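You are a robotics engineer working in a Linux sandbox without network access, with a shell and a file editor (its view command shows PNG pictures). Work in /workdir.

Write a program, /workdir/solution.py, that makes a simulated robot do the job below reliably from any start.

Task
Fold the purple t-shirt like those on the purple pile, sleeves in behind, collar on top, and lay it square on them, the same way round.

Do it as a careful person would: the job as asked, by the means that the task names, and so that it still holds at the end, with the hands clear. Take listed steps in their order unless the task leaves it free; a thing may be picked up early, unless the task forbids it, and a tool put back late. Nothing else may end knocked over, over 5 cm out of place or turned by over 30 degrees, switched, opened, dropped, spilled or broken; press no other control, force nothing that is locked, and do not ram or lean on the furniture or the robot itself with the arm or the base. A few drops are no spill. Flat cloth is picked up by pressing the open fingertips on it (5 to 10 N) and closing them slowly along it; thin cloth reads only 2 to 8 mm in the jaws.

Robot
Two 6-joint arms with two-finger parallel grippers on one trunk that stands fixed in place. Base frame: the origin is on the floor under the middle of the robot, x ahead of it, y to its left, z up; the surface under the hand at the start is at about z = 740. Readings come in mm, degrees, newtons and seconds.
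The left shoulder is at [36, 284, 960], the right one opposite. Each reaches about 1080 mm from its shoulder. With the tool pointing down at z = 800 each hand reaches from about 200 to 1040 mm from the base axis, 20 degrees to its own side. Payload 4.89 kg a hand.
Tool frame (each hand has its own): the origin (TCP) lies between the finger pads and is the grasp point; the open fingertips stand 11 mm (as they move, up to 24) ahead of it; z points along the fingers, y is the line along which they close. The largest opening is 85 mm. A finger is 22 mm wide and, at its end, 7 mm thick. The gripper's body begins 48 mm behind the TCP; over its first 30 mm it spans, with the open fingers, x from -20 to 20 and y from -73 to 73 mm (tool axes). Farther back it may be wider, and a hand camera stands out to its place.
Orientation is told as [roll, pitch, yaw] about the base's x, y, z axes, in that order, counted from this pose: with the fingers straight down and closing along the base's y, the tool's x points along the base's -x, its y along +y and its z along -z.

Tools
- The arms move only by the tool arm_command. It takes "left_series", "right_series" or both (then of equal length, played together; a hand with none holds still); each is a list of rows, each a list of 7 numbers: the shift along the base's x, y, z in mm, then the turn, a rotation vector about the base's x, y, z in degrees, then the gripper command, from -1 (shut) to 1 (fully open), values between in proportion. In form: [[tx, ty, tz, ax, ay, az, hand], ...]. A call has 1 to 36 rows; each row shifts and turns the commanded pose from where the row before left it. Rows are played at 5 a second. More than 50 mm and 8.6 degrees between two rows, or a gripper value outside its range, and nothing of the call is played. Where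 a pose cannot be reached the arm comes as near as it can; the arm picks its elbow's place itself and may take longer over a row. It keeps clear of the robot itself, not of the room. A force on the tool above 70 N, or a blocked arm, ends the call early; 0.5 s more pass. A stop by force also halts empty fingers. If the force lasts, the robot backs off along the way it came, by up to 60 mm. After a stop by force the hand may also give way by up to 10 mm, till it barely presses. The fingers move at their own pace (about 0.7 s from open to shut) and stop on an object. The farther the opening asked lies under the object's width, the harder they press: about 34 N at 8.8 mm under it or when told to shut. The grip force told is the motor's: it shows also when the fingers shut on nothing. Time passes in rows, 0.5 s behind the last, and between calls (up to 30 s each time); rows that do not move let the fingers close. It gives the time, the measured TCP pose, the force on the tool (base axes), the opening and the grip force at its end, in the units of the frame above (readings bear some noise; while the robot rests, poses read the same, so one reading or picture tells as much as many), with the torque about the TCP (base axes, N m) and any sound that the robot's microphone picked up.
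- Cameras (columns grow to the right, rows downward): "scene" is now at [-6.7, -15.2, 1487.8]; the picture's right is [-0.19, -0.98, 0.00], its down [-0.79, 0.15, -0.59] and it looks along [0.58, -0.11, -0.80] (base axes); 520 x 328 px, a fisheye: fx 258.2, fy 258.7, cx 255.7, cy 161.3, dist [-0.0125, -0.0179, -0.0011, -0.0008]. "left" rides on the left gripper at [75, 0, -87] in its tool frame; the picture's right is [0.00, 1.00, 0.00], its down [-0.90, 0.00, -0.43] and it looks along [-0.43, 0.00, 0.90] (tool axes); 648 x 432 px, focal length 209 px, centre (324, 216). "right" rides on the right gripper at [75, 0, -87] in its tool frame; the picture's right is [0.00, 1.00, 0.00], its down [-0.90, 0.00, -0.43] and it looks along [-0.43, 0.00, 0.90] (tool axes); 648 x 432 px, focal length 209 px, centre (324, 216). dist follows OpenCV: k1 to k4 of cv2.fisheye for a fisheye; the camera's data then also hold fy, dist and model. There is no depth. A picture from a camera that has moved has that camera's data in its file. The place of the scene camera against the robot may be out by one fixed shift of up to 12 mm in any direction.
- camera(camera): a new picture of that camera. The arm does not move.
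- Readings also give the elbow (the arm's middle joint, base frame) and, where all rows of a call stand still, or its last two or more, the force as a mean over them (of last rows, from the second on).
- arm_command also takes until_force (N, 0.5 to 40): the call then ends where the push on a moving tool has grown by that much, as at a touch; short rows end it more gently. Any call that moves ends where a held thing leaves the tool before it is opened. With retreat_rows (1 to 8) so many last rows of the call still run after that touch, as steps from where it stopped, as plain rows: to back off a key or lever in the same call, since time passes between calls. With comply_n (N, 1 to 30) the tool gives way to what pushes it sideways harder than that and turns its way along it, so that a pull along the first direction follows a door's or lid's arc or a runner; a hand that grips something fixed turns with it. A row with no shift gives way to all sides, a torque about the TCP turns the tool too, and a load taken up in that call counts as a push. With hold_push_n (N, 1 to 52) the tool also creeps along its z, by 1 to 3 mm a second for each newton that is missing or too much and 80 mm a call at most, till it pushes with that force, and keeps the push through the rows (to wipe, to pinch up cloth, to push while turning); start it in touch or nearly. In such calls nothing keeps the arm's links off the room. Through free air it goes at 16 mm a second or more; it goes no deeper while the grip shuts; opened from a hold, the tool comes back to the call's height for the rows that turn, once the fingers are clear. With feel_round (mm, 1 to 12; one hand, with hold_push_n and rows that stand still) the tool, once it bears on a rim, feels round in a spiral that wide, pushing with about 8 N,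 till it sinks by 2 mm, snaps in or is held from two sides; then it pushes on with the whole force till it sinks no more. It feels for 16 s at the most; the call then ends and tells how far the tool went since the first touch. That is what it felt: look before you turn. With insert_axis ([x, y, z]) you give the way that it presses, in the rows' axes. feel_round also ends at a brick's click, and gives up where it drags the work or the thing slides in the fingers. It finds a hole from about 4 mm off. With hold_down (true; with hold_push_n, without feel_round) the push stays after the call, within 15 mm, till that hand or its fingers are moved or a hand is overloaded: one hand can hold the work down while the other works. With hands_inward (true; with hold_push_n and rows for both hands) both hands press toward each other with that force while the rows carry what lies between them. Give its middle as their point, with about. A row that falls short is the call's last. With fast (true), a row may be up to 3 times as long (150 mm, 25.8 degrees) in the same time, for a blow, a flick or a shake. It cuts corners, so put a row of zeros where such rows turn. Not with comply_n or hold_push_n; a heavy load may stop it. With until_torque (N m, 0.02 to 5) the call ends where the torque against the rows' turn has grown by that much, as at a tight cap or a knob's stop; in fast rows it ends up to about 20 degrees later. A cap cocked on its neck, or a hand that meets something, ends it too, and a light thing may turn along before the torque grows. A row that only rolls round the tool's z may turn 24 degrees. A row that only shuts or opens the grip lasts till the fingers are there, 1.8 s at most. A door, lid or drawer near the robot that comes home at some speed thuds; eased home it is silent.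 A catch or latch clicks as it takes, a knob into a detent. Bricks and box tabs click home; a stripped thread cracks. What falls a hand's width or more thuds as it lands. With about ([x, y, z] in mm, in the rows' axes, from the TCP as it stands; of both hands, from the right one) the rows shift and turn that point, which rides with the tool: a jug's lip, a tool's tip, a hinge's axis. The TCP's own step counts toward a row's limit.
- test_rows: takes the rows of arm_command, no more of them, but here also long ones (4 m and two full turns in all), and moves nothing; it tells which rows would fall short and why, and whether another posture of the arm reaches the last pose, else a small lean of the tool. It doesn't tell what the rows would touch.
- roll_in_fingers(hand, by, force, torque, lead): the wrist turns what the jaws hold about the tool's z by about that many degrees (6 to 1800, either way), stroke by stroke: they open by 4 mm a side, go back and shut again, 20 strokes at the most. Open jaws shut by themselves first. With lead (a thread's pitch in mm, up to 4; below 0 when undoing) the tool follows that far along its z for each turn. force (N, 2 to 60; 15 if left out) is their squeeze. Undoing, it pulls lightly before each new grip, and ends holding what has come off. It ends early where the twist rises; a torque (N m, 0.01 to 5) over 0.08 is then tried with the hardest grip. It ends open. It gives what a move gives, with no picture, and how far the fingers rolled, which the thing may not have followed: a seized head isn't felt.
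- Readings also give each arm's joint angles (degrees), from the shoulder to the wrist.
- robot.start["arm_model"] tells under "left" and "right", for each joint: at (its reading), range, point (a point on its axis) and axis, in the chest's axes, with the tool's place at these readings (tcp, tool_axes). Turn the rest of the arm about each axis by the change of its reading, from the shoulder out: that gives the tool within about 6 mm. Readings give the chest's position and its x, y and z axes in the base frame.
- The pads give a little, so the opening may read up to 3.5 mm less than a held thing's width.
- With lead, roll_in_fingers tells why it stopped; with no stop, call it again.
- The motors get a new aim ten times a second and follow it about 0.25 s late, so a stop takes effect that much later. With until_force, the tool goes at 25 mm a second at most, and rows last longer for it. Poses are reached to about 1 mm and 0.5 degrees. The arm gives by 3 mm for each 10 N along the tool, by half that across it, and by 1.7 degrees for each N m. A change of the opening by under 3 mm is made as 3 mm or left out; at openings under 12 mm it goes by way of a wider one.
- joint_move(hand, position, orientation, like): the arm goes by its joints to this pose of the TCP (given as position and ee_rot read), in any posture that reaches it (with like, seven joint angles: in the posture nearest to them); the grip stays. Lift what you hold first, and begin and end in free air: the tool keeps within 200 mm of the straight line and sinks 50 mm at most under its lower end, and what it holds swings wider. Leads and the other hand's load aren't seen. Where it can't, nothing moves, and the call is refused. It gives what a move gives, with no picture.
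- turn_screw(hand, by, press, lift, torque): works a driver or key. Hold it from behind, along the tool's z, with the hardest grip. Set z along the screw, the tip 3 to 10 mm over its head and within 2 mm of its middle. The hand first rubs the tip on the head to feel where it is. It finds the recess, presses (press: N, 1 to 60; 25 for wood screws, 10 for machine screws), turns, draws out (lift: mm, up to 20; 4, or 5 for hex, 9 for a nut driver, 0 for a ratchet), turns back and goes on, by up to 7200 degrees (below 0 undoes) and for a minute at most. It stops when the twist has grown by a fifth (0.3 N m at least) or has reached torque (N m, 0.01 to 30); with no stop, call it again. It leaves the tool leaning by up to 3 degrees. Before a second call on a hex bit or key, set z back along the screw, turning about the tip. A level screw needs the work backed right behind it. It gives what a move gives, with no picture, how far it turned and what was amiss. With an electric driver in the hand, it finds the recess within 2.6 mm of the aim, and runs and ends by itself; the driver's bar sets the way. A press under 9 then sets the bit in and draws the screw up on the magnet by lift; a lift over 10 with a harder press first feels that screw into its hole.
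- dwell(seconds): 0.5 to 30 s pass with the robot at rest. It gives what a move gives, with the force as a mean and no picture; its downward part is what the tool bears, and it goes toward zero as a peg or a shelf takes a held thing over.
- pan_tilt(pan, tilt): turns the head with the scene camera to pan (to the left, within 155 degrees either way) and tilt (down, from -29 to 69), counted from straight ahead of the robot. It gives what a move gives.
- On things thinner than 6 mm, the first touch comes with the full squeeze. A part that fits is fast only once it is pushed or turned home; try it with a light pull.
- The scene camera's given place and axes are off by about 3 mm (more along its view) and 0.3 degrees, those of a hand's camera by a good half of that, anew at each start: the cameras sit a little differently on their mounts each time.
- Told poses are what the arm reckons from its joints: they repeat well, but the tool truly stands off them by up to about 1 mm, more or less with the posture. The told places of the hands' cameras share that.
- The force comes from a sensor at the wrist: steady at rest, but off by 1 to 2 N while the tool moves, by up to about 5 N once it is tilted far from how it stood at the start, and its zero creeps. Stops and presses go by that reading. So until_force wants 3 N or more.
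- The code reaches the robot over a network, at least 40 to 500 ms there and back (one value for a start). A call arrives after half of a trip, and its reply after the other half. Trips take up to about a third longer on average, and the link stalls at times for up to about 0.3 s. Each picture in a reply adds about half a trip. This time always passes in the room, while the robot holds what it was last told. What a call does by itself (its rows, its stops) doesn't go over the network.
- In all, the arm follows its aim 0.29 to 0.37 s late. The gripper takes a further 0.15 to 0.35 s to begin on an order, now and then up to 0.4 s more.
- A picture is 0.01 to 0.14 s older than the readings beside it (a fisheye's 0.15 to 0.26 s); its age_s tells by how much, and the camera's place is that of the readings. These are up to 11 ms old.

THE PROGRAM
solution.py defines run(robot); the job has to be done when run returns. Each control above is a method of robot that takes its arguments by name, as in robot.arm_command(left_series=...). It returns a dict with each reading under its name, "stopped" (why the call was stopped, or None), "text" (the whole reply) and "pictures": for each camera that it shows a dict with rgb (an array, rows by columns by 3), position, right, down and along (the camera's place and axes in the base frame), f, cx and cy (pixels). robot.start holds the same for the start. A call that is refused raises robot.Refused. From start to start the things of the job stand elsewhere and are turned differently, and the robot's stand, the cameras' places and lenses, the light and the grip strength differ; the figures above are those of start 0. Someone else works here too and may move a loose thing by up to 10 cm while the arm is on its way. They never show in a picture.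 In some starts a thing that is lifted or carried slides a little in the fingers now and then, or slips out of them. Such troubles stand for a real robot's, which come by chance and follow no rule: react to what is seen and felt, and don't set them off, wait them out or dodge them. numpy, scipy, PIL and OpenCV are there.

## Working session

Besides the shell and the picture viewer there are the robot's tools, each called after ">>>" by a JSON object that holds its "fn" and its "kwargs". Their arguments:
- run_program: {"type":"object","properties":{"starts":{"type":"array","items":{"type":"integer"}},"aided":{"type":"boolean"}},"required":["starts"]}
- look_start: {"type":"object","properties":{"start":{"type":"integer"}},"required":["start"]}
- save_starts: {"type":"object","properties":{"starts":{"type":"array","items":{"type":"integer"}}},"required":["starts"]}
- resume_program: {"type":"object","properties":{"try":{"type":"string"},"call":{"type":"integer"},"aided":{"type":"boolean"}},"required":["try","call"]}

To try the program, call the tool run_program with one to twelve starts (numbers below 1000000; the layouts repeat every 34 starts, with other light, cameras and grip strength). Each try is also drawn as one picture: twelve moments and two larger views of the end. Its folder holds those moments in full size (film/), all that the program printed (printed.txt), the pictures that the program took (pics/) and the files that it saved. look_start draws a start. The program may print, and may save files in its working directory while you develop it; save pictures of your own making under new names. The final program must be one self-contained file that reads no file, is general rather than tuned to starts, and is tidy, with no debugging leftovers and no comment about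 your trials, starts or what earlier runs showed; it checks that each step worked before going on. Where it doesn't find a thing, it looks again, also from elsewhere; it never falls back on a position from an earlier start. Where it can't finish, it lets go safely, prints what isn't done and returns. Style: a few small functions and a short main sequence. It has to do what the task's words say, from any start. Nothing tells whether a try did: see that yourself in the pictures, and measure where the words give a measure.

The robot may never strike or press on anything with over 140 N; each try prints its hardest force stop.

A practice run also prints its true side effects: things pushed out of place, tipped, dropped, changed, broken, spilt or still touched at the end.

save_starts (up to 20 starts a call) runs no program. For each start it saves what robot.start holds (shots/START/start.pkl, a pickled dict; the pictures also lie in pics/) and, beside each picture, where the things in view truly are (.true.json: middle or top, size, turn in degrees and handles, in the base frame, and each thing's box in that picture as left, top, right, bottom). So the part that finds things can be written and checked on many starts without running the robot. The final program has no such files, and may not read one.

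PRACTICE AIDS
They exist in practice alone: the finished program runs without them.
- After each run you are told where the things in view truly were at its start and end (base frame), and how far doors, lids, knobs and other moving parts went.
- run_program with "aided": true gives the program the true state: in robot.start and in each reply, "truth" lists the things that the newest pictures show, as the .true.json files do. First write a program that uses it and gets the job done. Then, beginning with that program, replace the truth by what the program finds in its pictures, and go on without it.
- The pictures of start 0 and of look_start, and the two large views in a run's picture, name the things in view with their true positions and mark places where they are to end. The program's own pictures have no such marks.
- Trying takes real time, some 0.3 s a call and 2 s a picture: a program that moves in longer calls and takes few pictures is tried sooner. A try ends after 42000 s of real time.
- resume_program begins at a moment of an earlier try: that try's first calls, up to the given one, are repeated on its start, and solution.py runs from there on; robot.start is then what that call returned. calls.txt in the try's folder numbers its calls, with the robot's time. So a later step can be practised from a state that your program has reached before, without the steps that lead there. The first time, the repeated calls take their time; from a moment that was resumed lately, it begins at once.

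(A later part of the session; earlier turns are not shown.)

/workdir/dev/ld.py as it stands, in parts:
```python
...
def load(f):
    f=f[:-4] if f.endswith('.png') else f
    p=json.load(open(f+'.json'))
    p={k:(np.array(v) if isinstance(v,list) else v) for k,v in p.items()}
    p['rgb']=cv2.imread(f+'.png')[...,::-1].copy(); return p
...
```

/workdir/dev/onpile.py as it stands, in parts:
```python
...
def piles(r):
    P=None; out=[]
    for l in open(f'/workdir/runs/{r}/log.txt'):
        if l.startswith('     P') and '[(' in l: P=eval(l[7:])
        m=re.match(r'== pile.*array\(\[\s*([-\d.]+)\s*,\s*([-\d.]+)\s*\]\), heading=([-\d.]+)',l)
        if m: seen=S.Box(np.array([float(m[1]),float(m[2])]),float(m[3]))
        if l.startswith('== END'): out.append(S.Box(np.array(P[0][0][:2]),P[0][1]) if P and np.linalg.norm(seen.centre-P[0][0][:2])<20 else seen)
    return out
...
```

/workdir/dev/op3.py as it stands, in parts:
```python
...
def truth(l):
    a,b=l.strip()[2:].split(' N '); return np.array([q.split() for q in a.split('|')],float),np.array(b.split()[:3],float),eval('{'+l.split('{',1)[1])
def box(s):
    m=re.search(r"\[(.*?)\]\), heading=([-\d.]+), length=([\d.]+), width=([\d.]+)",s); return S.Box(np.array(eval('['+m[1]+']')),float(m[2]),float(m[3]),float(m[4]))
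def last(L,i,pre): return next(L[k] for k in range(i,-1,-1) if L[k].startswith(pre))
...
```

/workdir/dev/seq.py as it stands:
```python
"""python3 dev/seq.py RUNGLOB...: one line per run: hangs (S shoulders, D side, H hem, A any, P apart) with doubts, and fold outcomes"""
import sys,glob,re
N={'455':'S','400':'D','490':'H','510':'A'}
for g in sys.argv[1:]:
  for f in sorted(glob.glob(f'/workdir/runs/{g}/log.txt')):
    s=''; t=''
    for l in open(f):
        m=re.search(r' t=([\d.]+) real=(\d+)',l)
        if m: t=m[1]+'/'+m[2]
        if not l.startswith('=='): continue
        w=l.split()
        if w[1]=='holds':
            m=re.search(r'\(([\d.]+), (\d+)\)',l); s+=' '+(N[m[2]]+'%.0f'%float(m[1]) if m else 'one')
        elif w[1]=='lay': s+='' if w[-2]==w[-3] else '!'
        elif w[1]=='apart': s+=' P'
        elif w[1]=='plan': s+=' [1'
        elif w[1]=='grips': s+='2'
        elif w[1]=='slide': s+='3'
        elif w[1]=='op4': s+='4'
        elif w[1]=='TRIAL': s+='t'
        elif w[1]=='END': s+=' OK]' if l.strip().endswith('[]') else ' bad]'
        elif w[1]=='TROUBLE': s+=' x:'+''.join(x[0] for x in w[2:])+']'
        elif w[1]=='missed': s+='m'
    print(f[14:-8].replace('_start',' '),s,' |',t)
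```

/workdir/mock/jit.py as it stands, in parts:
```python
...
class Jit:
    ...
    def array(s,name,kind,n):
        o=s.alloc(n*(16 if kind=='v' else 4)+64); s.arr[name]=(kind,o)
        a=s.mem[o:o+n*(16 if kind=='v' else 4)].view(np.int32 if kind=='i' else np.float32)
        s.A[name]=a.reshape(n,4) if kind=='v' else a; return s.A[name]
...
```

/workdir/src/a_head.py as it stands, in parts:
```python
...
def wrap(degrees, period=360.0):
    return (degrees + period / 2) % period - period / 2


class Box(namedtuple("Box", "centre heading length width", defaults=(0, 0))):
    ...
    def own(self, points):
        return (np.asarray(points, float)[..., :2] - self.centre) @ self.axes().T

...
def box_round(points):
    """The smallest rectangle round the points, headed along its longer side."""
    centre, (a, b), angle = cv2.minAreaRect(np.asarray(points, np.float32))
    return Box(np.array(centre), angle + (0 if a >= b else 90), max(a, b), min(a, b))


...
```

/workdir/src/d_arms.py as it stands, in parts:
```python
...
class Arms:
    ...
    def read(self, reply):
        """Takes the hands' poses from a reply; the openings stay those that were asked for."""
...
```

```bash
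cd /workdir && ls runs | tail -30 && ls runs/024_start300 && head -20 runs/024_start300/calls.txt && cat dev/op4.py && cat dev/fin.py && python3 dev/op4.py '024_*' 2>&1 | tail -40
```

```text
022_start244
022_start245
022_start246
022_start247
022_start248
022_start249
023_start250
023_start251
023_start252
023_start253
023_start254
023_start255
023_start256
023_start257
023_start258
023_start259
023_start260
023_start261
024_start272
024_start273
024_start288
024_start291
024_start296
024_start298
024_start300
024_start301
024_start302
024_start304
024_start305
024_start338
calls.txt
film
film.png
log.txt
pics
printed.txt
solution.py
1 1.1 s pan_tilt
2 1.3 s camera
3 3.7 s arm_command
4 7.0 s arm_command
5 7.1 s camera
6 19.4 s camera
7 23.0 s arm_command
8 23.1 s camera
9 23.3 s camera
10 26.9 s arm_command
11 29.1 s arm_command
12 29.2 s camera
13 34.5 s arm_command
14 38.6 s arm_command
15 42.8 s arm_command
16 44.4 s arm_command
17 49.1 s arm_command
18 49.2 s camera
19 57.3 s arm_command
20 60.9 s arm_command
"""python3 dev/op4.py RUNGLOB...: nape-to-fold length before and after each op4, by variant"""
import sys,glob; sys.path[:0]=['/workdir/dev','/workdir']
from op3 import *
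def state(l,h):
    C,N,t=truth(l); F=S.Box(np.zeros(2),h); c=np.sort(F.own(np.array(t['corners']))[:,0]); f=c[:2].mean()
    return F.own(N)[0]-f, c[2:].mean()-f, F.own(C[:2])[:,0]-f, t['top_z']
for g in sys.argv[1:]:
 for f in sorted(glob.glob(f'/workdir/runs/{g}/log.txt')):
    L=open(f).read().split('\n')
    for i,l in enumerate(L):
        if not l.startswith('== op4 reads'): continue
        k=min(x for x in (nxt(L,i,'== END',80),nxt(L,i,'== packet',80),len(L)-1) if x); j=next(x for x in range(i,0,-1) if L[x].startswith('== packet')); B=box(L[j])
        tr=[x for x in L[j:i] if x.startswith('== TRIAL')]; tag=tr[0].split("-8,")[1].strip(' }').replace("'",'') if tr else 'real'
        h=B.heading if tr else box(last(L,i,'== pile')).heading; e=eval(last(L,i,'== corners')[11:],{'array':np.array}); H,o,Z=hands(last(L,i,'#'))
        a=state(last(L,j,'     T'),B.heading); b=state(last(L,k,'     T'),h); m=next(x for x in range(i,k) if L[x].startswith('#') and hands(L[x])[1] and min(hands(L[x])[1])>20); Z2=hands(L[m])[2]
        print(f[14:-8].replace('_start',' '),'%-20s'%tag,'inset %2.0f'%(B.length/2-np.mean([v[0] for v in e.values()])),'nape %3.0f > %3.0f (%+3.0f)'%(a[0],b[0],b[0]-a[0]),'corners %3.0f > %3.0f'%(a[1],b[1]),'hem %3.0f %3.0f > %3.0f %3.0f'%(*a[2],*b[2]),'top %2.0f > %2.0f'%(a[3]-740,b[3]-(740 if tr else 781)),'lean',[round(np.degrees(np.arcsin(z[:2]@S.along(h)))) for z in Z2])
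"""python3 dev/fin.py RUNGLOB...: true box of the shirt at each END in the true pile frame"""
import sys,glob,os,re; sys.path[:0]=['/workdir/dev','/workdir']
import numpy as np,solution as S,onpile
np.set_printoptions(suppress=True,precision=0,linewidth=200)
for g in sys.argv[1:]:
  for d in sorted(glob.glob('/workdir/runs/'+g)):
    r=os.path.basename(d); B=iter(onpile.piles(r)); T=None
    for l in open(d+'/log.txt'):
        if l.startswith('     T'): T=l
        if l.startswith('== END') and T:
            b=next(B); t=eval(T[T.index('{'):]); c=b.own(np.array(t['corners'])); pts=[list(map(float,p.split())) for p in T[7:T.index('{')].replace('N','|').split('|')]
            box=S.box_round(np.array(t['corners'])[:,:2])
            print(r[4:],'a',np.array([c[:,0].min(),c[:,0].max()]),'b',np.array([c[:,1].min(),c[:,1].max()]),'size %.0f x %.0f'%(box.length,box.width),'turn %.0f'%S.wrap(box.heading-b.heading,90),'top',t.get('top_z',0)-781,'hem/tips/neck',' '.join(str(np.append(b.own(np.array(p)),p[2]-781)) for p in pts))
024 272 real                 inset 18 nape 233 > 229 ( -4) corners 207 > 224 hem 208 199 > 210 204 top 39 > 29 lean [-8, -8]
024 273 real                 inset 19 nape 225 > 208 (-18) corners 210 > 209 hem 211 204 > 199 191 top 44 > 38 lean [-9, -8]
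024 288 real                 inset 18 nape 229 > 204 (-25) corners 221 > 222 hem 205 201 > 197 194 top 35 > 36 lean [-8, -9]
024 298 real                 inset 18 nape 212 > 211 ( -1) corners 203 > 202 hem 221 201 > 218 185 top 43 > 37 lean [-8, -8]
024 298 real                 inset 18 nape 215 > 211 ( -4) corners 207 > 207 hem 206 199 > 198 192 top 45 > 38 lean [-8, -8]
024 300 real                 inset 18 nape 232 > 218 (-15) corners 220 > 203 hem 206 222 > 186 201 top 35 > 49 lean [-2, -8]
024 301 real                 inset 18 nape 230 > 213 (-17) corners 214 > 214 hem 219 195 > 211 180 top 45 > 37 lean [-8, -8]
024 302 real                 inset 18 nape 210 > 204 ( -5) corners 207 > 209 hem 188 196 > 188 188 top 46 > 35 lean [-8, -8]
024 302 real                 inset 18 nape 217 > 220 ( +3) corners 199 > 198 hem 215 201 > 198 188 top 48 > 41 lean [-8, -8]
024 338 real                 inset 18 nape 214 > 210 ( -4) corners 212 > 205 hem 182 188 > 168 176 top 35 > 42 lean [22, -8]
```

```bash
cd /workdir && python3 dev/seq.py '024_*' 2>&1 | cut -c1-260; cat dev/dog.py; cat dev/replay.py | head -60
```

```text
024 272  A8 H6 S6 D4 D5 [1234 OK] P H4 [1 x:tosdnlf]  | 423.9/6394
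024 273  A8! A12 D9 D5 x:tcs] A13 x:tcs] A11 S5 [1 x:apmtc] [1 x:apmtc] S3 [1234 OK]  | 520.9/6628
024 288  A8 H5 A12 H7 S5 H4 S4 D4 [1234 OK]  | 401.4/6048
024 291  A8 H5 S5 S4 H4 S5 H3 [123 x:tsinfs] P H5  | 440.4/6542
024 296  A8 H5 S4 [1 x:tosdnlf] D3 D4 D6 [1 x:tosdnlf] D3 D5 [1 x:tosdnlf] D4 A10 S7 H7  | 496.7/6466
024 298  A8 H6 S3 [1234 OK] P H3 S4 [1234 OK]  | 435.3/6570
024 300  A8 H8 D7 [1234 bad] x:tsinwiwl] x:tsinwiwl] x:tsinwiwl] x:tsinwiwl] x:tsinwiwl] x:tsinwiwl] x:tsinwiwl] x:tsinwiwl] x:tsinwiwl] x:tsinwiwl] x:tsinwiwl] x:tsinwiwl] x:tsinwiwl] x:tsinwiwl] x:tsinwiwl] x:tsinwiwl] x:tsinwiwl] x:tsinwiwl] x:tsinwiwl] x:t
024 301  A9 H6 D3 [123 x:tsinfs] P H4 [1 x:tosdnlf] A9 [1234 bad]  | 409.7/6485
024 302  A8 H6 S4 [1234 OK] P D4 [1 x:apmtc] [1 x:tosdnlf] D3 D4 [1234 OK]  | 506.9/6783
024 304  A8 A12 x:apmtc] A12! S4 H7 S6 H6 [1 x:tosdnlf] S4 H4 S6 H7 S7 H6 [1 x:tosdnlf]  | 443.0/6404
024 305  A8 S4 [1 x:tosdnlf] D3 A9 [1 x:tosdnlf] A9 S7 [123 x:tsinfs] P [1 x:tosdnlf] A10 [123 x:tsinfs]  | 527.1/6575
024 338  A9 H8 [1234 OK] P H6 [1 x:tosdnlf] S8 H5  | 436.9/6306
"""dataset of first folds (before, after) with DoG fields -> /tmp/dog.pkl"""
import sys,glob,os,re,pickle; sys.path[:0]=['/workdir/dev','/workdir/mock','/workdir']
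import top,ends,numpy as np,cv2,solution as S
from replay import bench_of,pics
from op1v import frame
from op3 import last,nxt
from multiprocessing import Pool
def one(r):
    d='/workdir/runs/'+r; L=open(d+'/log.txt').read().split('\n'); T=('== LOOK','== crease'); M=ends.marks(r,T); I=[i for i,l in enumerate(L) if l.startswith(T)]; out=[]
    for q,(i,m) in enumerate(zip(I,M)):
        if m[0]!='crease' or M[q-1][0]!='LOOK': continue
        pl=last(L,i,'== plan'); side=int(re.search(r"\) (-?1) \[",pl)[1])
        j=next((x for x in range(i,len(L)) if L[x].startswith('== LOOK')),len(L))
        out.append(dict(run=r,before=M[q-1][1:],after=m[1:],side=side,F=tuple(frame(L[I[q-1]])),place=tuple(frame(pl)),then=[l for l in L[i:j] if l.startswith('==')]))
    return out
if __name__=='__main__':
    R=sum(Pool(2).map(one,[os.path.basename(d) for g in sys.argv[1:] for d in sorted(glob.glob('/workdir/runs/'+g))]),[])
    pickle.dump(R,open('/tmp/dog.pkl','wb')); print(len(R))
"""python3 dev/replay.py RUNGLOB...: offline decisions at each LOOK, and print pixels at each hang"""
import sys,glob,os,re; sys.path[:0]=['/workdir/dev','/workdir/mock','/workdir']
import top,ends,numpy as np,solution as S,types
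from layouts import all_layouts
from multiprocessing import Pool
def bench_of(r,plans=True):
    l=all_layouts()[int(r.split('start')[1])%34]; T=S.Box(*l['table']); P=S.Box(l['pile'][0],l['pile'][1],215,200)
    if not plans: return types.SimpleNamespace(table=T,pile=P)
    return S.Bench(T,P)
def pics(r,ns): return [top.pic(glob.glob(f'/workdir/runs/{r}/pics/%03d_*.png'%n)[0]) for n in ns]
def one(r):
    out=[]; S.say=lambda *a:out.append(' '.join(map(str,a))); b=bench_of(r); L=open(f'/workdir/runs/{r}/log.txt').read()
    if b.park and 'pushed' in L.split('== LOOK')[0]: b.plan_round(b.park)
    txt=f'{r} plans '+str({k[0][0]+str(k[1]):round(float(v[0]),1) for k,v in b.plans.items()})
    for t,a,c in ends.marks(r,('== LOOK',)):
        ps=pics(r,(a,c)); s=S.sight_of(ps,b,np.mean([p['position'][:2] for p in ps],0),4)
        if not s: continue
        f=s.fit(); txt+=f'\n {a} area {s.area/1000:.0f} print {s.print_area:.0f} chest {bool(s.chest)}'
        for side in (1,-1) if s.chest and s.area>115000 else ():
            out.clear(); g=S.side_grips(s,f,side,1.15,0); txt+=' | '+out[0][5:].replace('0.','.')
            for hands in (S.HANDS,S.HANDS[::-1]) if g else ():
                G=dict(zip(hands,g[1])); sp=[G[h].spot for h in S.HANDS]; txt+=' %s %.1f+%.1f+%.1f'%(hands[0][0],S.pair_strain(*sp),b.near_wall(*sp)/2,b.drawback(hands[0],[side]))
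    return txt
if __name__=='__main__':
    np.set_printoptions(suppress=True,precision=2,linewidth=200)
    for t in Pool(2).map(one,[os.path.basename(d) for g in sys.argv[1:] for d in sorted(glob.glob('/workdir/runs/'+g))]): print(t)
```

```bash
cd /workdir && python3 dev/fin.py '024_*' '023_*' 2>&1 | cut -c1-250; grep -h -E "^== (packet|faults|END|side view|corners|pile)" runs/024_start{273,300,338,301}/log.txt | cut -c1-220
```

```text
start272 a [-115.  111.] b [-115.  106.] size 226 x 220 turn -0 top 29.0 hem/tips/neck [99. 82. 10.] [ 88. -50.   6.] [15. 25. 10.] [  3. -14.   6.] [114.   3.   2.]
start273 a [-125.   99.] b [-95. 123.] size 217 x 215 turn -2 top 38.0 hem/tips/neck [79. 32.  2.] [ 66. -84.   8.] [-2. 26.  6.] [  9. -30.  25.] [ 86. -10.   2.]
start288 a [-116.  107.] b [-100.  112.] size 222 x 213 turn -1 top 36.0 hem/tips/neck [82. 27. 12.] [ 77. -69.   8.] [34. 18. 13.] [ -2. -33.  27.] [88. -1.  3.]
start298 a [-117.  103.] b [-101.  123.] size 216 x 210 turn -7 top 37.0 hem/tips/neck [116.  29.   3.] [ 76. -90.   2.] [10. 23.  8.] [  2. -46.  10.] [107.  -5.   2.]
start298 a [-109.  115.] b [-108.  113.] size 218 x 217 turn -2 top 38.0 hem/tips/neck [94. 28.  7.] [  81. -103.    7.] [34.  9.  6.] [ 20. -55.  14.] [105.  -7.   2.]
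start300 a [-125.   94.] b [-88. 132.] size 224 x 204 turn -4 top 49.0 hem/tips/neck [69. 52.  7.] [ 84. -71.   4.] [-3. 40. 12.] [ 32. -13.  11.] [101.  21.   9.]
start301 a [-125.   97.] b [-98. 110.] size 222 x 207 turn -0 top 37.0 hem/tips/neck [95. 74.  6.] [ 61. -45.   6.] [26. 47. 10.] [-13. -10.   5.] [ 94. -26.  10.]
start302 a [-107.  107.] b [-108.  106.] size 214 x 211 turn -2 top 35.0 hem/tips/neck [86. 23. 11.] [ 82. -76.   7.] [29. 15.  8.] [ 25. -50.  12.] [102.  12.   2.]
start302 a [-115.   98.] b [-120.  105.] size 225 x 207 turn -2 top 41.0 hem/tips/neck [88. 34.  2.] [ 74. -96.   2.] [ 17. -12.   5.] [-10. -20.  16.] [109.   1.   2.]
start338 a [-120.  103.] b [-97. 125.] size 219 x 208 turn -6 top 42.0 hem/tips/neck [60. 24.  4.] [ 62. -89.   4.] [ 8. 16. 24.] [ 34. -44.  16.] [100.  -0.   2.]
start250 a [-123.  107.] b [-94. 110.] size 221 x 204 turn -4 top 40.0 hem/tips/neck [76. 14.  5.] [ 80. -72.   9.] [-3. 13.  8.] [ 22. -45.  18.] [84.  2.  2.]
start251 a [-117.   99.] b [-91. 129.] size 219 x 212 turn -1 top 46.0 hem/tips/neck [82. 45.  9.] [ 45. -74.   9.] [13. -1.  5.] [-7. -1. 25.] [94. -5.  8.]
start252 a [-121.  114.] b [-97. 114.] size 214 x 213 turn -6 top 41.0 hem/tips/neck [87. 27.  2.] [ 67. -82.   8.] [34. 19. 10.] [ 16. -55.  19.] [79. 11.  4.]
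start254 a [-112.  101.] b [-120.   96.] size 216 x 213 turn 2 top 54.0 hem/tips/neck [76. 31.  2.] [ 56. -81.  12.] [31.  5.  6.] [ -1. -47.  21.] [79. -5.  2.]
start255 a [-110.  107.] b [-106.  117.] size 223 x 211 turn -2 top 32.0 hem/tips/neck [81. 37.  8.] [ 84. -90.   7.] [16. 22.  6.] [ 27. -58.  12.] [102.  -2.   2.]
start256 a [-106.  117.] b [-110.  105.] size 215 x 213 turn -2 top 36.0 hem/tips/neck [113.  34.   3.] [ 99. -81.  11.] [16. 18.  9.] [ 29. -54.  15.] [113.  -2.   2.]
start258 a [-111.  104.] b [-110.  114.] size 224 x 207 turn -2 top 38.0 hem/tips/neck [91. 26. 13.] [ 76. -89.   7.] [38.  9.  6.] [ 22. -43.  14.] [107.  -4.   2.]
start259 a [-125.  102.] b [-104.  113.] size 213 x 210 turn -4 top 39.0 hem/tips/neck [63. 22.  8.] [ 78. -65.  13.] [12. 17.  7.] [ -9. -30.  10.] [75. -1.  2.]
start259 a [-110.  114.] b [-112.  118.] size 225 x 208 turn -4 top 39.0 hem/tips/neck [89. 22.  2.] [ 82. -91.   7.] [17.  6.  6.] [ 14. -28.  11.] [100. -21.   2.]
start260 a [-109.  103.] b [-102.  118.] size 220 x 212 turn 0 top 38.0 hem/tips/neck [90. 30.  2.] [ 96. -92.   8.] [14. 11.  6.] [  9. -48.  10.] [113.   5.   3.]
== faults: moon [-54.   1.] turn -5 out 9 creases 0.237
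== packet Box(centre=array([683.6, 151.6]), heading=415.44521083597664, length=225.6820621974089, width=203.51306367540784) []
== faults: moon [-54.   1.] turn -5 out 9 creases 0.237
== pile Box(centre=array([ 524.5, -170.2]), heading=-41.69995172050172, length=210.0168610061764, width=194.43414277644703)
== corners {'left': array([94.8, 96. ]), 'right': array([ 92.2, -96. ])}
== faults: moon [-48.  14.] turn -4 out 7 creases 0.251
== END []
== side view [18 20 22 25 26 28 30 30 35 38 37 38 39  9  7  6  5  6 33 32 33 31  1  0  0] 38.0
== faults: moon [-42.  12.] turn -7 out 9 creases 0.011
== packet Box(centre=array([830.9, -39.2]), heading=318.68907037489606, length=230.60893565147114, width=217.08037666169875) []
== faults: moon [-42.  12.] turn -7 out 9 creases 0.011
== pile Box(centre=array([ 586.9, -232. ]), heading=-52.925374835709015, length=213.4666777575374, width=196.80039071282042)
== corners {'left': array([97.3, 96. ]), 'right': array([ 97.3, -96. ])}
== faults: moon [-46.  23.] turn -11 out 20 creases 0.106
== END ['a part sticks out']
== side view [ 0  1  7 15 21 26 33 36 31 26 26 29 30 32 34 33 28 17  8  8 11 49 44 39 32] 44.0
== faults: moon [-41.  17.] turn -1 out 9 creases 0.033
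== packet Box(centre=array([ 775.5, -161.5]), heading=311.23743250358837, length=222.23764444575545, width=215.8379665446058) []
== faults: moon [-41.  17.] turn -1 out 9 creases 0.033
== pile Box(centre=array([ 451., -488.]), heading=-40.84179869887724, length=216.49711602016464, width=198.54120003021228)
== corners {'left': array([93.1, 96. ]), 'right': array([ 93.1, -96. ])}
== faults: moon [-45.  20.] turn -6 out 13 creases 0.101
== END []
== side view [17 19 23 26 28 30 34 36 36 37 36 35 31 29 24 11  9  8 11 38 40 39 36  0  0] 39.0
== faults: moon [-52.  19.] turn -6 out 7 creases 0.07
== packet Box(centre=array([487.2, 293.6]), heading=432.27895897425407, length=235.0281837080013, width=229.49199402978135) []
== faults: moon [-55.  -9.] turn -3 out 7 creases 0.03
== packet Box(centre=array([626.6, 174.4]), heading=419.4156291088134, length=234.1789786950797, width=213.25461745999408) []
== faults: moon [-55.  -9.] turn -3 out 7 creases 0.03
== pile Box(centre=array([ 400.5, -125.7]), heading=-3.783008783434717, length=213.6690538884011, width=195.0507250824912)
== corners {'left': array([99.1, 96. ]), 'right': array([ 99.1, -96. ])}
== faults: moon [-55.  -2.] turn -2 out 24 creases 0.052
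== END ['a part sticks out']
== side view [12 15 21 28 32 36 37 39 38 36 37 38 39 38 36 37 36 33 29 22 20 19 19 16  0] 39.0
```

```bash
cd /workdir && cat dev/onpile.py | head -30; cat > /tmp/bias.py <<'EOF'
import sys,glob,os,re; sys.path[:0]=['/workdir/dev','/workdir']
from op3 import *
import onpile
np.set_printoptions(suppress=True,precision=0,linewidth=200)
for g in sys.argv[1:]:
 for f in sorted(glob.glob(f'/workdir/runs/{g}/log.txt')):
    L=open(f).read().split('\n'); r=f.split('/')[-2]; PB=iter(onpile.piles(r))
    for i,l in enumerate(L):
        if not l.startswith('== END'): continue
        T=next(PB); M=box(last(L,i,'== pile')); j=next(x for x in range(i,0,-1) if L[x].startswith('== packet')); B=box(L[j])
        side=int(re.search(r"\) (-?1) \[",last(L,i,'== plan'))[1])
        _,N0,t0=truth(last(L,j,'     T')); _,N1,t1=truth(last(L,i,'     T'))
        b0=S.box_round(np.array(t0['corners'])[:,:2]); b1=S.box_round(np.array(t1['corners'])[:,:2])
        m0=L[j-1] if L[j-1].startswith('== faults') else last(L,j,'== faults'); m1=last(L,i,'== faults')
        print(r[9:],'side %2d'%side,'ph %4.0f'%S.wrap(T.heading),'pile err',T.own(M.centre),'%4.1f'%S.wrap(M.heading-T.heading),'| packet true in meas',B.own(b0.centre),'%4.1f'%S.wrap(b0.heading-B.heading,90),'nape',B.own(N0),'| after in meas',M.own(b1.centre),'%4.1f'%S.wrap(b1.heading-M.heading,90),'nape',M.own(N1),'|',m0[16:40],'>',m1[16:47])
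EOF
python3 /tmp/bias.py '023_*' '024_*'
```

```text
"""bare pile and final views in the TRUE pile frame, truth box drawn: python3 dev/onpile.py RUNGLOB..."""
import sys,glob,os,re; sys.path[:0]=['/workdir/dev','/workdir']
import top,ends,numpy as np,cv2,solution as S
def view(f,box,z,size=390,half=165):
    p=top.pic(f); t=np.linspace(half,-half,size); own=np.stack(np.meshgrid(t,t,indexing='ij'),-1)
    P=np.dstack([box.place(own),np.full((size,size),z)]).astype(np.float32); v=cv2.remap(p['rgb'],S.project(p,P),None,cv2.INTER_CUBIC)
    q=lambda a,b:(int((half-b)*size/2/half),int((half-a)*size/2/half))
    cv2.rectangle(v,q(122,107.5),q(-122,-107.5),(0,255,0),1); return v
def piles(r):
    P=None; out=[]
    for l in open(f'/workdir/runs/{r}/log.txt'):
        if l.startswith('     P') and '[(' in l: P=eval(l[7:])
        m=re.match(r'== pile.*array\(\[\s*([-\d.]+)\s*,\s*([-\d.]+)\s*\]\), heading=([-\d.]+)',l)
        if m: seen=S.Box(np.array([float(m[1]),float(m[2])]),float(m[3]))
        if l.startswith('== END'): out.append(S.Box(np.array(P[0][0][:2]),P[0][1]) if P and np.linalg.norm(seen.centre-P[0][0][:2])<20 else seen)
    return out
if __name__=='__main__':
  ts=[]
  for g in sys.argv[1:]:
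    for d in sorted(glob.glob('/workdir/runs/'+g)):
        r=os.path.basename(d); M=ends.marks(r,('== pile','== END')); B=iter(piles(r))
        for i,(t,a,b) in enumerate(M):
            if t!='END': continue
            box=next(B); F=lambda n:glob.glob(f'{d}/pics/%03d_*.png'%n)[0]
            row=[view(F(M[i-1][2]),box,777),view(F(a),box,792),view(F(b),box,792)]
            cv2.putText(row[0],r,(4,14),0,0.5,(255,255,255),1); ts+=row
  top.sheet(ts,3 if len(ts)<13 else 6)
250 side  1 ph    4 pile err [ 1. -2.] -1.5 | packet true in meas [-6. 15.]  9.2 nape [115.   6.] | after in meas [-7.  3.] -2.2 nape [83.  6.] | [-47.  15.] turn -2 out  > [-45.  20.] turn -1 out 12 crea
251 side  1 ph  -44 pile err [-6. 12.] -2.9 | packet true in meas [3. 3.]  1.0 nape [119.   7.] | after in meas [-3.  5.]  1.9 nape [101. -12.] | [-45.   1.] turn -2 out  > [-38.   1.] turn -1 out 2 creas
252 side  1 ph   -3 pile err [0. 0.]  0.0 | packet true in meas [-2. -5.] -2.0 nape [112.   7.] | after in meas [-2. -3.] -6.4 nape [79. 11.] | [-47.  18.] turn -7 out  > [-39.  20.] turn -8 out 8 creas
254 side  1 ph   -4 pile err [-1.  0.] -1.3 | packet true in meas [-2. -4.]  1.2 nape [120.   8.] | after in meas [-1. -8.]  3.4 nape [79. -3.] | [-54.   3.] turn 2 out 1 > [-44.  -8.] turn 2 out 14 creas
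255 side  1 ph    4 pile err [ 2. -3.] -1.7 | packet true in meas [-3.  2.] -1.2 nape [114.   7.] | after in meas [-2.  4.] -0.7 nape [100.   4.] | [-38.  12.] turn -1 out  > [-36.  15.] turn -2 out 14 crea
256 side  1 ph    1 pile err [-1. -2.] -1.7 | packet true in meas [-6.  2.]  2.4 nape [111.   6.] | after in meas [ 6. -3.] -0.3 nape [114.   4.] | [-52.   9.] turn 4 out 1 > [-40.   4.] turn -3 out 8 creas
258 side  1 ph    2 pile err [ 2. -3.] -1.8 | packet true in meas [-2. -1.] -0.6 nape [111.   4.] | after in meas [-5.  0.] -0.4 nape [105.   3.] | [-50.  14.] turn 4 out 7 > [-48.  15.] turn 2 out 12 creas
259 side  1 ph    9 pile err [-2. -5.] -1.9 | packet true in meas [-5.  0.] -0.3 nape [118.   7.] | after in meas [-10.   6.] -1.9 nape [76.  7.] | [-58.  13.] turn 14 out  > [-58.  10.] turn -1 out 11 crea
259 side  1 ph    9 pile err [-2. -5.] -1.9 | packet true in meas [ 8. -2.] -1.2 nape [118.  -8.] | after in meas [4. 3.] -2.5 nape [103. -12.] | [-54.   5.] turn 5 out 8 > [-46.   5.] turn -7 out 9 creas
260 side  1 ph   -4 pile err [ 1. -1.] -2.5 | packet true in meas [-1.  5.]  1.0 nape [117.  14.] | after in meas [-6. 10.]  3.0 nape [111.  11.] | [-45.  17.] turn 0 out 1 > [-44.  16.] turn -1 out 9 creas
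272 side -1 ph   14 pile err [ 0. -4.] -2.2 | packet true in meas [-7.  4.]  2.2 nape [121.   6.] | after in meas [-2. -0.]  2.1 nape [114.  12.] | [-39.  -7.] turn 1 out 1 > [-39. -10.] turn 6 out 14 creas
273 side  1 ph  -39 pile err [-6.  5.] -2.7 | packet true in meas [-3. -3.]  0.2 nape [114.  -1.] | after in meas [-7.  6.]  0.3 nape [ 92. -11.] | [-54.   1.] turn -5 out  > [-48.  14.] turn -4 out 7 creas
288 side  1 ph   -4 pile err [ 3. -1.] -1.6 | packet true in meas [-3.  3.] -1.0 nape [115.   7.] | after in meas [-7.  5.]  1.1 nape [85.  2.] | [-48.   8.] turn -3 out  > [-45.  10.] turn -1 out 10 crea
298 side  1 ph  -13 pile err [ 2. -3.] -2.8 | packet true in meas [-0.  0.] -0.5 nape [108.   6.] | after in meas [-2.  5.] -4.5 nape [105.   3.] | [-53.   3.] turn 2 out 1 > [-52.   8.] turn -4 out 13 crea
298 side  1 ph  -13 pile err [ 2. -3.] -2.8 | packet true in meas [-6. -6.] -4.4 nape [109.   8.] | after in meas [2. 4.]  0.9 nape [104.   2.] | [-39.  29.] turn -5 out  > [-36.  30.] turn -1 out 11 crea
300 side  1 ph  -53 pile err [-8.  8.]  0.1 | packet true in meas [-0.  0.] -0.7 nape [120.  -0.] | after in meas [-8.  9.] -4.1 nape [108.  12.] | [-42.  12.] turn -7 out  > [-46.  23.] turn -11 out 20 cre
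301 side -1 ph   -2 pile err [ 2. -4.] -1.8 | packet true in meas [-5.  4.]  2.5 nape [117.  -8.] | after in meas [-15.   9.]  1.5 nape [ 93. -19.] | [-55.  -9.] turn -3 out  > [-55.  -2.] turn -2 out 24 crea
302 side  1 ph    7 pile err [-1. -3.] -2.1 | packet true in meas [ 6. -1.] -2.6 nape [111.  13.] | after in meas [ 4. -2.] -0.0 nape [102.  18.] | [-45.  17.] turn -3 out  > [-40.  11.] turn -1 out 11 crea
302 side  1 ph    7 pile err [-0. -3.] -1.8 | packet true in meas [-9.  5.]  2.2 nape [113.   4.] | after in meas [-7. -8.] -0.1 nape [109.   7.] | [-43.  26.] turn -4 out  > [-48.  21.] turn -2 out 15 crea
338 side  1 ph  -38 pile err [ 0. -4.] -2.8 | packet true in meas [1. 1.] -2.0 nape [106.  19.] | after in meas [-6.  9.] -3.0 nape [100.   8.] | [-41.  17.] turn -1 out  > [-45.  20.] turn -6 out 13 crea
```

```bash
cd /workdir && for r in 304 273 296 305; do echo "## $r"; grep -h -E "^== (LOOK|side -?1|second|plan)" runs/024_start$r/log.txt | sed -e 's/Box(.*//' | cut -c1-150 | awk '/LOOK/{printf "\n%s %s:", $4,$6; next} /side/{sub(/== side /," "); printf "%s", $0; next} /plan/{printf "  >>>FOLD"; next} {printf "\n      %s", $0}'; echo; done
```

```text
## 304

33656.25 250:
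82356.25 397:
82318.75 385:
104956.25 647:
152187.5 812: 1 [0.2 0.8 0.8 1.3 3.  0.6] -1 [0.  0.  0.9 1.3 4.2 0.6]
148106.25 709: 1 [0.  0.6 0.4 0.  2.7 1. ] -1 [0.  0.1 0.9 0.  5.3 1. ]
154787.5 1044: 1 [0.  0.  0.2 0.3 1.7 0.9] -1 [0.  0.  0.2 0.3 5.7 0.9]
158950.0 893: 1 [0.  0.1 0.4 0.2 0.8 0.7] -1 [0.  0.5 0.5 0.2 3.7 0.7]  >>>FOLD
      == second: nape [454. 100.] seam 235 hem -5 tip [358. 264.] faults [0.2 0.2 0.1 1.9 0.1]
130843.75 805:
145193.75 919: 1 [0.3 0.  0.3 0.2 3.3 0.7] -1 [0.  0.  0.4 0.2 3.3 0.7]
156975.0 830: 1 [0.  0.2 0.2 0.2 1.6 1.2] -1 [0.  0.6 0.6 0.2 9.3 1.2]
153937.5 904: 1 [0.  0.  0.  0.1 3.9 1. ] -1 [0.  0.  0.7 0.1 3.4 1. ]
152856.25 891: 1 [0.  0.  0.5 0.5 6.8 1.3] -1 [0.  0.3 0.2 0.5 3.3 1.3]
151481.25 1042: 1 [0.  0.  0.1 0.  4.3 0.9] -1 [0.  0.  0.2 0.  3.9 0.9]
159937.5 859: 1 [0.  0.  0.2 0.1 1.  0.9] -1 [0.  0.5 0.2 0.1 5.9 0.9]  >>>FOLD
      == second: nape [449.  95.] seam 237 hem -1 tip [363. 261.] faults [0.5 0.2 0.  2.9 0.1]
126387.5 770:
## 273

33818.75 253:
64800.0 376:
121206.25 532: 1 [0.  0.  0.4 0.2 1.2 0.9] -1 [0.8 0.6 1.4 0.2 5.  0.9]
142175.0 973: 1 [1.1 0.  0.2 0.9 1.3 0.5] -1 [0.  0.  0.7 0.9 1.5 0.5]
68356.25 309:
49412.5 280:
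132537.5 512: 1 [0.6 0.3 2.9 0.9 6.3 1.7] -1 [1.1 1.5 4.3 0.9 7.  1.7]
159037.5 1142: 1 [0.  0.  0.2 0.1 0.  0.2] -1 [0.  0.  0.2 0.1 1.5 0.2]  >>>FOLD
157331.25 1129: 1 [0.  0.  0.4 0.2 0.1 0.3] -1 [0.  0.  0.2 0.2 1.9 0.3]  >>>FOLD
155381.25 1053:
146875.0 1017: 1 [0.  0.  0.3 0.3 0.9 0.3] -1 [0.  0.  1.2 0.3 3.4 0.3]  >>>FOLD
      == second: nape [454.  93.] seam 225 hem -14 tip [352. 262.] faults [0.6 0.5 0.4 0.6 0.1]
## 296

34400.0 278:
114406.25 473:
137725.0 545: 1 [0.8 1.4 1.1 2.1 4.  0.5] -1 [0.7 0.3 1.8 2.1 0.1 0.5]
164118.75 998: 1 [0.  0.  0.6 1.1 0.  0. ] -1 [0.  0.  0.8 1.1 0.2 0. ]  >>>FOLD
      == second: nape [454.  83.] seam 208 hem -11 tip [358. 246.] faults [1.1 0.8 0.3 0.9 0.2]
117650.0 758:
128968.75 658: 1 [0.  0.  0.3 1.6 0.7 0.5] -1 [0.9 0.  1.5 1.6 3.1 0.5]
145568.75 759: 1 [0.6 0.  0.2 1.3 1.2 0.3] -1 [0.  0.  0.7 1.3 0.5 0.3]
147462.5 769: 1 [0.1 0.  0.7 0.2 0.  0.1] -1 [0.6 0.  0.3 0.2 1.1 0.1]  >>>FOLD
      == second: nape [467.  81.] seam 224 hem -4 tip [338. 251.] faults [1.3 0.5 0.1 1.4 0.3]
118312.5 869:
126706.25 617: 1 [0.  0.  0.4 1.7 1.2 0.5] -1 [0.6 0.  2.  1.7 2.2 0.5]
146125.0 650: 1 [0.8 0.  1.  1.1 0.2 0.2] -1 [1.1 0.5 0.8 1.1 0.3 0.2]  >>>FOLD
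      == second: nape [454.  67.] seam 249 hem 17 tip [329. 225.] faults [2.  0.1 0.5 1.1 0.6]
111350.0 577:
112118.75 431:
134100.0 384: 1 [0.6 0.4 0.7 2.8 1.8 0.3] -1 [1.  1.1 1.7 2.8 0.6 0.3]
135200.0 416: 1 [0.2 0.8 0.6 1.6 0.2 0.3] -1 [0.2 0.6 1.3 1.6 2.8 0.3]
126962.5 510: 1 [0.  0.4 2.2 3.8 1.1 0.5] -1 [0.9 0.  1.7 3.8 3.8 0.5]
## 305

34850.0 267:
114231.25 668:
148906.25 925: 1 [0.  0.  0.2 0.6 0.  0.1] -1 [0.  0.  0.1 0.6 1.6 0.1]  >>>FOLD
      == second: nape [431. 112.] seam 243 hem -3 tip [390. 212.] faults [0.5 0.1 0.1 2.8 0.8]
113175.0 613:
117112.5 548:
154231.25 590: 1 [0.  0.  0.6 0.2 0.  0.1] -1 [0.  0.8 0.4 0.2 0.8 0.1]  >>>FOLD
      == second: nape [425.  98.] seam 302 hem 25 tip [331. 224.] faults [0.4 1.3 0.7 1.4 0.6]
123775.0 438:
127012.5 439: 1 [1.1 2.1 2.2 0.8 1.8 0.3] -1 [0.9 2.2 1.8 0.8 0.4 0.3]
160781.25 903: 1 [0.  0.  0.4 0.3 1.9 0.1] -1 [0.  0.  0.4 0.3 0.1 0.1]  >>>FOLD
      == second: nape [465. 111.] seam 278 hem 4 tip [ 358. -241.] faults [0.4 0.7 0.1 0.9 0.3]
48775.0 156:
130506.25 474: 1 [0.  0.4 0.9 0.5 0.1 0.3] -1 [0.2 0.  1.1 0.5 3.5 0.3]  >>>FOLD
      == second: nape [424. 100.] seam 206 hem 6 tip [350. 243.] faults [0.2 0.9 0.2 1.4 0.3]
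106362.5 427:
115856.25 582: 1 [0.1 0.  1.6 0.8 0.7 0.2] -1 [0.5 0.  1.  0.8 1.  0.2]  >>>FOLD
      == second: nape [445. 108.] seam 245 hem -11 tip [ 353. -221.] faults [0.2 0.  0.3 0.2 0.6]
52662.5 187:
```

```bash
cd /workdir && for f in runs/02[1234]_*/log.txt; do awk -v r=$(basename $(dirname $f)) '/^== faults/{l=$0} /^== (packet|END)/{sub(/Box\(.*length=/,"L="); printf "%s %s | %s\n", r, substr(l,11), substr($0,4,170)}' $f; done | sed -E 's/([0-9]+)\.[0-9]{4,}/\1/g' | cut -c1-210
```

```text
021_start205  moon [-58.  12.] turn 10 out 6 creases 0.171 | packet L=223, width=225) []
021_start205  moon [-50.  12.] turn 7 out 13 creases 0.161 | END []
021_start205  moon [-50.  13.] turn 7 out 13 creases 0.168 | END []
021_start208  moon [-27. -16.] turn 3 out 22 creases 0.085 | packet L=216, width=216) ['a part sticks out']
021_start211  moon [-48. -12.] turn 5 out 6 creases 0.097 | packet L=228, width=212) []
021_start211  moon [-39. -11.] turn -1 out 10 creases 0.101 | END []
021_start211  moon [-40. -11.] turn 0 out 10 creases 0.077 | END []
021_start218  moon [-40.  32.] turn 8 out 10 creases 0.097 | packet L=208, width=255) ['its collar is out of place']
021_start232  moon [-48.  10.] turn 4 out 5 creases 0.129 | packet L=207, width=218) []
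021_start236  moon [-40.  28.] turn 4 out 11 creases 0.071 | packet L=226, width=215) ['its collar is out of place']
021_start236  moon [-49.   5.] turn -1 out 12 creases 0.045 | packet L=226, width=220) []
021_start236  moon [-47.  13.] turn 1 out 18 creases 0.112 | END ['a part sticks out']
021_start236  moon [-48.  14.] turn 1 out 18 creases 0.093 | END ['a part sticks out']
022_start240  moon [-54.  24.] turn -9 out 8 creases 0.069 | packet L=230, width=214) ['its collar is out of place']
022_start241  moon [-45.  12.] turn -4 out 14 creases 0.006 | packet L=230, width=214) []
022_start241  moon [-39.  10.] turn -3 out 14 creases 0.009 | END []
022_start242  moon [-46.  15.] turn -4 out 12 creases 0.054 | packet L=223, width=219) []
022_start242  moon [-43.  16.] turn -4 out 13 creases 0.041 | END []
022_start242  moon [-48.  -7.] turn 1 out 12 creases 0.09 | packet L=221, width=224) []
022_start242  moon [-48.  -6.] turn 2 out 16 creases 0.029 | END []
022_start243  moon [-47.  -6.] turn -5 out 11 creases 0.021 | packet L=240, width=202) []
022_start243  moon [-42. -10.] turn 2 out 12 creases 0.07 | END []
022_start244  moon [-51.  11.] turn -6 out 9 creases 0.0 | packet L=228, width=214) []
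022_start244  moon [-44.  11.] turn -7 out 9 creases 0.006 | END []
022_start245  moon [-50.   7.] turn -4 out 10 creases 0.011 | packet L=230, width=222) []
022_start245  moon [-44.   8.] turn -1 out 12 creases 0.042 | END []
022_start246  moon [-45.  18.] turn 0 out 11 creases 0.016 | packet L=227, width=215) []
022_start246  moon [-38.  23.] turn -6 out 12 creases 0.018 | END []
022_start247  moon [-56.   7.] turn -7 out 7 creases 0.041 | packet L=224, width=211) []
022_start247  moon [-55.   3.] turn 0 out 9 creases 0.06 | END []
022_start248  moon [-65.  17.] turn 19 out 7 creases 0.038 | packet L=217, width=213) []
022_start248  moon [-56.  13.] turn -9 out 6 creases 0.121 | END []
022_start249  moon [-60.  23.] turn -9 out 12 creases 0.026 | packet L=212, width=206) []
022_start249  moon [-51.  23.] turn -8 out 8 creases 0.112 | END []
023_start250  moon [-53.  17.] turn -1 out 10 creases 0.018 | packet L=230, width=211) []
023_start250  moon [-48.  16.] turn -1 out 10 creases 0.019 | packet L=220, width=219) []
023_start250  moon [-47.  15.] turn -2 out 7 creases 0.014 | packet L=227, width=221) []
023_start250  moon [-45.  20.] turn -1 out 12 creases 0.05 | END []
023_start251  moon [-45.   1.] turn -2 out 11 creases 0.034 | packet L=230, width=210) []
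023_start251  moon [-38.   1.] turn -1 out 2 creases 0.033 | END []
023_start252  moon [-47.  17.] turn -11 out 15 creases 0.006 | packet L=226, width=210) []
023_start252  moon [-47.  18.] turn -7 out 7 creases 0.004 | packet L=224, width=212) []
023_start252  moon [-47.  18.] turn -7 out 11 creases 0.005 | packet L=225, width=211) []
023_start252  moon [-39.  20.] turn -8 out 8 creases 0.154 | END []
023_start253  moon [-44. -13.] turn -6 out 12 creases 0.028 | packet L=229, width=202) []
023_start253  moon [-43. -12.] turn 0 out 11 creases 0.02 | packet L=227, width=203) []
023_start253  moon [-42. -12.] turn 4 out 9 creases 0.001 | packet L=226, width=212) []
023_start253  moon [-29.   0.] turn 3 out 6 creases 0.083 | packet L=201, width=205) []
023_start254  moon [-56.  16.] turn 0 out 15 creases 0.044 | packet L=220, width=216) []
023_start254  moon [-50.  17.] turn 6 out 18 creases 0.034 | packet L=210, width=217) []
023_start254  moon [-34.  21.] turn -4 out 25 creases 0.018 | packet L=199, width=219) ['a part sticks out']
023_start254  moon [-54.   3.] turn 2 out 11 creases 0.028 | packet L=236, width=210) []
023_start254  moon [-44.  -8.] turn 2 out 14 creases 0.053 | END []
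023_start255  moon [-43.  12.] turn 0 out 12 creases 0.178 | packet L=227, width=206) []
023_start255  moon [-35.  12.] turn 1 out 16 creases 0.103 | packet L=223, width=209) []
023_start255  moon [-38.  12.] turn -1 out 10 creases 0.05 | packet L=231, width=211) []
023_start255  moon [-36.  15.] turn -2 out 14 creases 0.061 | END []
023_start256  moon [-54.  -4.] turn 10 out 16 creases 0.066 | packet L=222, width=211) []
023_start256  moon [-35.  -0.] turn 10 out 17 creases 0.022 | packet L=210, width=215) []
023_start256  moon [-35.  -2.] turn 8 out 22 creases 0.047 | packet L=214, width=218) ['a part sticks out']
023_start256  moon [-52.   9.] turn 4 out 11 creases 0.009 | packet L=221, width=203) []
023_start256  moon [-40.   4.] turn -3 out 8 creases 0.024 | END []
023_start258  moon [-53.  17.] turn -3 out 9 creases 0.055 | packet L=223, width=222) []
023_start258  moon [-49.  15.] turn -2 out 8 creases 0.069 | packet L=221, width=223) []
023_start258  moon [-50.  14.] turn 4 out 7 creases 0.064 | packet L=223, width=221) []
023_start258  moon [-48.  15.] turn 2 out 12 creases 0.053 | END []
023_start259  moon [-62.   8.] turn 8 out 5 creases 0.075 | packet L=226, width=211) []
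023_start259  moon [-58.  11.] turn 12 out 8 creases 0.054 | packet L=224, width=213) []
023_start259  moon [-58.  13.] turn 14 out 8 creases 0.009 | packet L=231, width=220) []
023_start259  moon [-58.  10.] turn -1 out 11 creases 0.025 | END []
023_start259  moon [-54.   5.] turn 5 out 8 creases 0.042 | packet L=226, width=219) []
023_start259  moon [-46.   5.] turn -7 out 9 creases 0.073 | END []
023_start260  moon [-41.  18.] turn -5 out 11 creases 0.122 | packet L=226, width=212) []
023_start260  moon [-45.  17.] turn 0 out 11 creases 0.022 | packet L=231, width=220) []
023_start260  moon [-44.  16.] turn -1 out 9 creases 0.058 | END []
023_start261  moon [-24. -10.] turn 0 out 8 creases 0.093 | packet L=218, width=223) []
023_start261  moon [  4. -10.] turn 2 out 27 creases 0.081 | packet L=185, width=225) ['its collar is out of place', 'a part sticks out']
023_start261  moon [-39.   7.] turn -1 out 4 creases 0.16 | packet L=204, width=207) []
024_start272  moon [-39.  -7.] turn 1 out 11 creases 0.046 | packet L=237, width=221) []
024_start272  moon [-39. -10.] turn 6 out 14 creases 0.156 | END []
024_start273  moon [-54.   1.] turn -5 out 9 creases 0.237 | packet L=225, width=203) []
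024_start273  moon [-48.  14.] turn -4 out 7 creases 0.251 | END []
024_start288  moon [-48.   8.] turn -3 out 9 creases 0.088 | packet L=234, width=209) []
024_start288  moon [-45.  10.] turn -1 out 10 creases 0.093 | END []
024_start291  moon [-28. -18.] turn 3 out 6 creases 0.13 | packet L=212, width=220) ['its collar is out of place']
024_start298  moon [-53.   3.] turn 2 out 11 creases 0.04 | packet L=214, width=206) []
024_start298  moon [-52.   8.] turn -4 out 13 creases 0.076 | END []
024_start298  moon [-39.  29.] turn -5 out 9 creases 0.068 | packet L=221, width=217) []
024_start298  moon [-36.  30.] turn -1 out 11 creases 0.043 | END []
024_start300  moon [-42.  12.] turn -7 out 9 creases 0.011 | packet L=230, width=217) []
024_start300  moon [-46.  23.] turn -11 out 20 creases 0.106 | END ['a part sticks out']
024_start301  moon [-52.  19.] turn -6 out 7 creases 0.07 | packet L=235, width=229) []
024_start301  moon [-55.  -9.] turn -3 out 7 creases 0.03 | packet L=234, width=213) []
024_start301  moon [-55.  -2.] turn -2 out 24 creases 0.052 | END ['a part sticks out']
024_start302  moon [-45.  17.] turn -3 out 16 creases 0.023 | packet L=222, width=209) []
024_start302  moon [-40.  11.] turn -1 out 11 creases 0.023 | END []
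024_start302  moon [-43.  26.] turn -4 out 8 creases 0.02 | packet L=218, width=220) []
024_start302  moon [-48.  21.] turn -2 out 15 creases 0.031 | END []
024_start305  moon [-43. -19.] turn -5 out 7 creases 0.077 | packet L=208, width=227) ['its collar is out of place']
024_start305  moon [-34. -30.] turn 8 out 6 creases 0.061 | packet L=219, width=244) ['its collar is out of place']
024_start338  moon [-41.  17.] turn -1 out 9 creases 0.033 | packet L=222, width=215) []
024_start338  moon [-45.  20.] turn -6 out 13 creases 0.101 | END []
```

```bash
cd /workdir && python3 - <<'EOF'
import pickle
for n in ('dog','dog2','dog3'):
    try:
        R=pickle.load(open(f'/tmp/{n}.pkl','rb')); print(n,len(R),type(R[0]), list(R[0].keys()) if isinstance(R[0],dict) else [type(x) for x in R[0]])
    except Exception as e: print(n,e)
EOF
ls -t /tmp/*.py | head; cat $(ls -t /tmp/*.py | sed -n 2p)
```

```text
dog 74 <class 'dict'> ['run', 'before', 'after', 'side', 'F', 'place', 'then']
dog2 74 <class 'dict'> ['run', 'before', 'after', 'side', 'F', 'place', 'then', 'area', 'crease', 'f', 'val', 'g']
dog3 74 <class 'dict'> ['area', 'faults', 'other', 'moon', 'turn', 'neckoff', 'sh', 'hem', 'dist', 'second', 'sup']
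/tmp/bias.py
/tmp/d3.py
/tmp/d2.py
/tmp/eq2.py
/tmp/eq.py
/tmp/q.py
/tmp/r3.py
/tmp/e.py
/tmp/t2.py
/tmp/c1.py
import sys,pickle,re; sys.path[:0]=['/workdir/dev','/workdir/mock','/workdir']
import top,numpy as np,cv2,solution as S
from replay import bench_of,pics
from multiprocessing import Pool
np.set_printoptions(suppress=True,precision=1,linewidth=200)
R=pickle.load(open('/tmp/dog2.pkl','rb')); R.sort(key=lambda e:e['val'])
def one(e):
    b=bench_of(e['run'],False); F=S.Box(*e['F']); side=e['side']; ps=pics(e['run'],e['before'])
    s=S.sight_of(ps,b,F.place((230,0)),4); f=s.fit()
    if not s.chest: return None
    g,faults=S.side_grips(s,f,side,0); _,of=S.side_grips(s,f,-side,0)
    neck=s.settle(f,S.NECK,20)
    out=[]; S.say=lambda *a:out.append(' '.join(map(str,a)))
    place=S.Box(*e['place']); s2=S.sight_of(pics(e['run'],e['after']),b,place.place((230,50*side)),4)
    try: S.open_side(s2,S.Box(*e['crease']),side)
    except S.Trouble: pass
    return dict(area=s.area,faults=faults,other=of,moon=neck.own(s.chest.place(S.MOON))*(1,side),turn=S.wrap(s.chest.heading-f.heading)*side,neckoff=f.own(neck.place(S.NAPE))*(1,side),sh=neck.own(g[0].spot)*(1,side),hem=f.own(g[1].spot)*(1,side),dist=S.distance(g[0].spot,g[1].spot),second=out[0][8:] if out else '',sup=s.support(f))
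X=Pool(2).map(one,R); pickle.dump(X,open('/tmp/dog3.pkl','wb')); ts=[]
for k,(e,x) in enumerate(zip(R,X)):
    (a,b),w,_,_=e['g']; v=np.ascontiguousarray(np.where(w[...,None],a[0],b[0])); m=np.median(v[a[1]],0); v=np.uint8(np.clip((v/m*(130,90,190)-(130,90,190))*1.6+(130,90,190),0,255))[:,38:].copy()
    cv2.putText(v,f"{k} {e['run'][9:]}",(2,12),0,0.42,(0,0,0),1); ts.append(v)
    t=' '.join(e['then']); tag='E' if 'END' in t else 'P' if 'packet' in t else 'S' if 'strip' in t else 'x'
    if x: print(k,e['run'][9:],tag,'%.0f'%(x['area']/1000),x['faults'],x['other'][[0,1,4]],'moon',x['moon'].round(),'t%.0f'%x['turn'],'d%.0f'%x['dist'],'|',x['second'].split('faults')[0])
top.sheet(ts,11)
```

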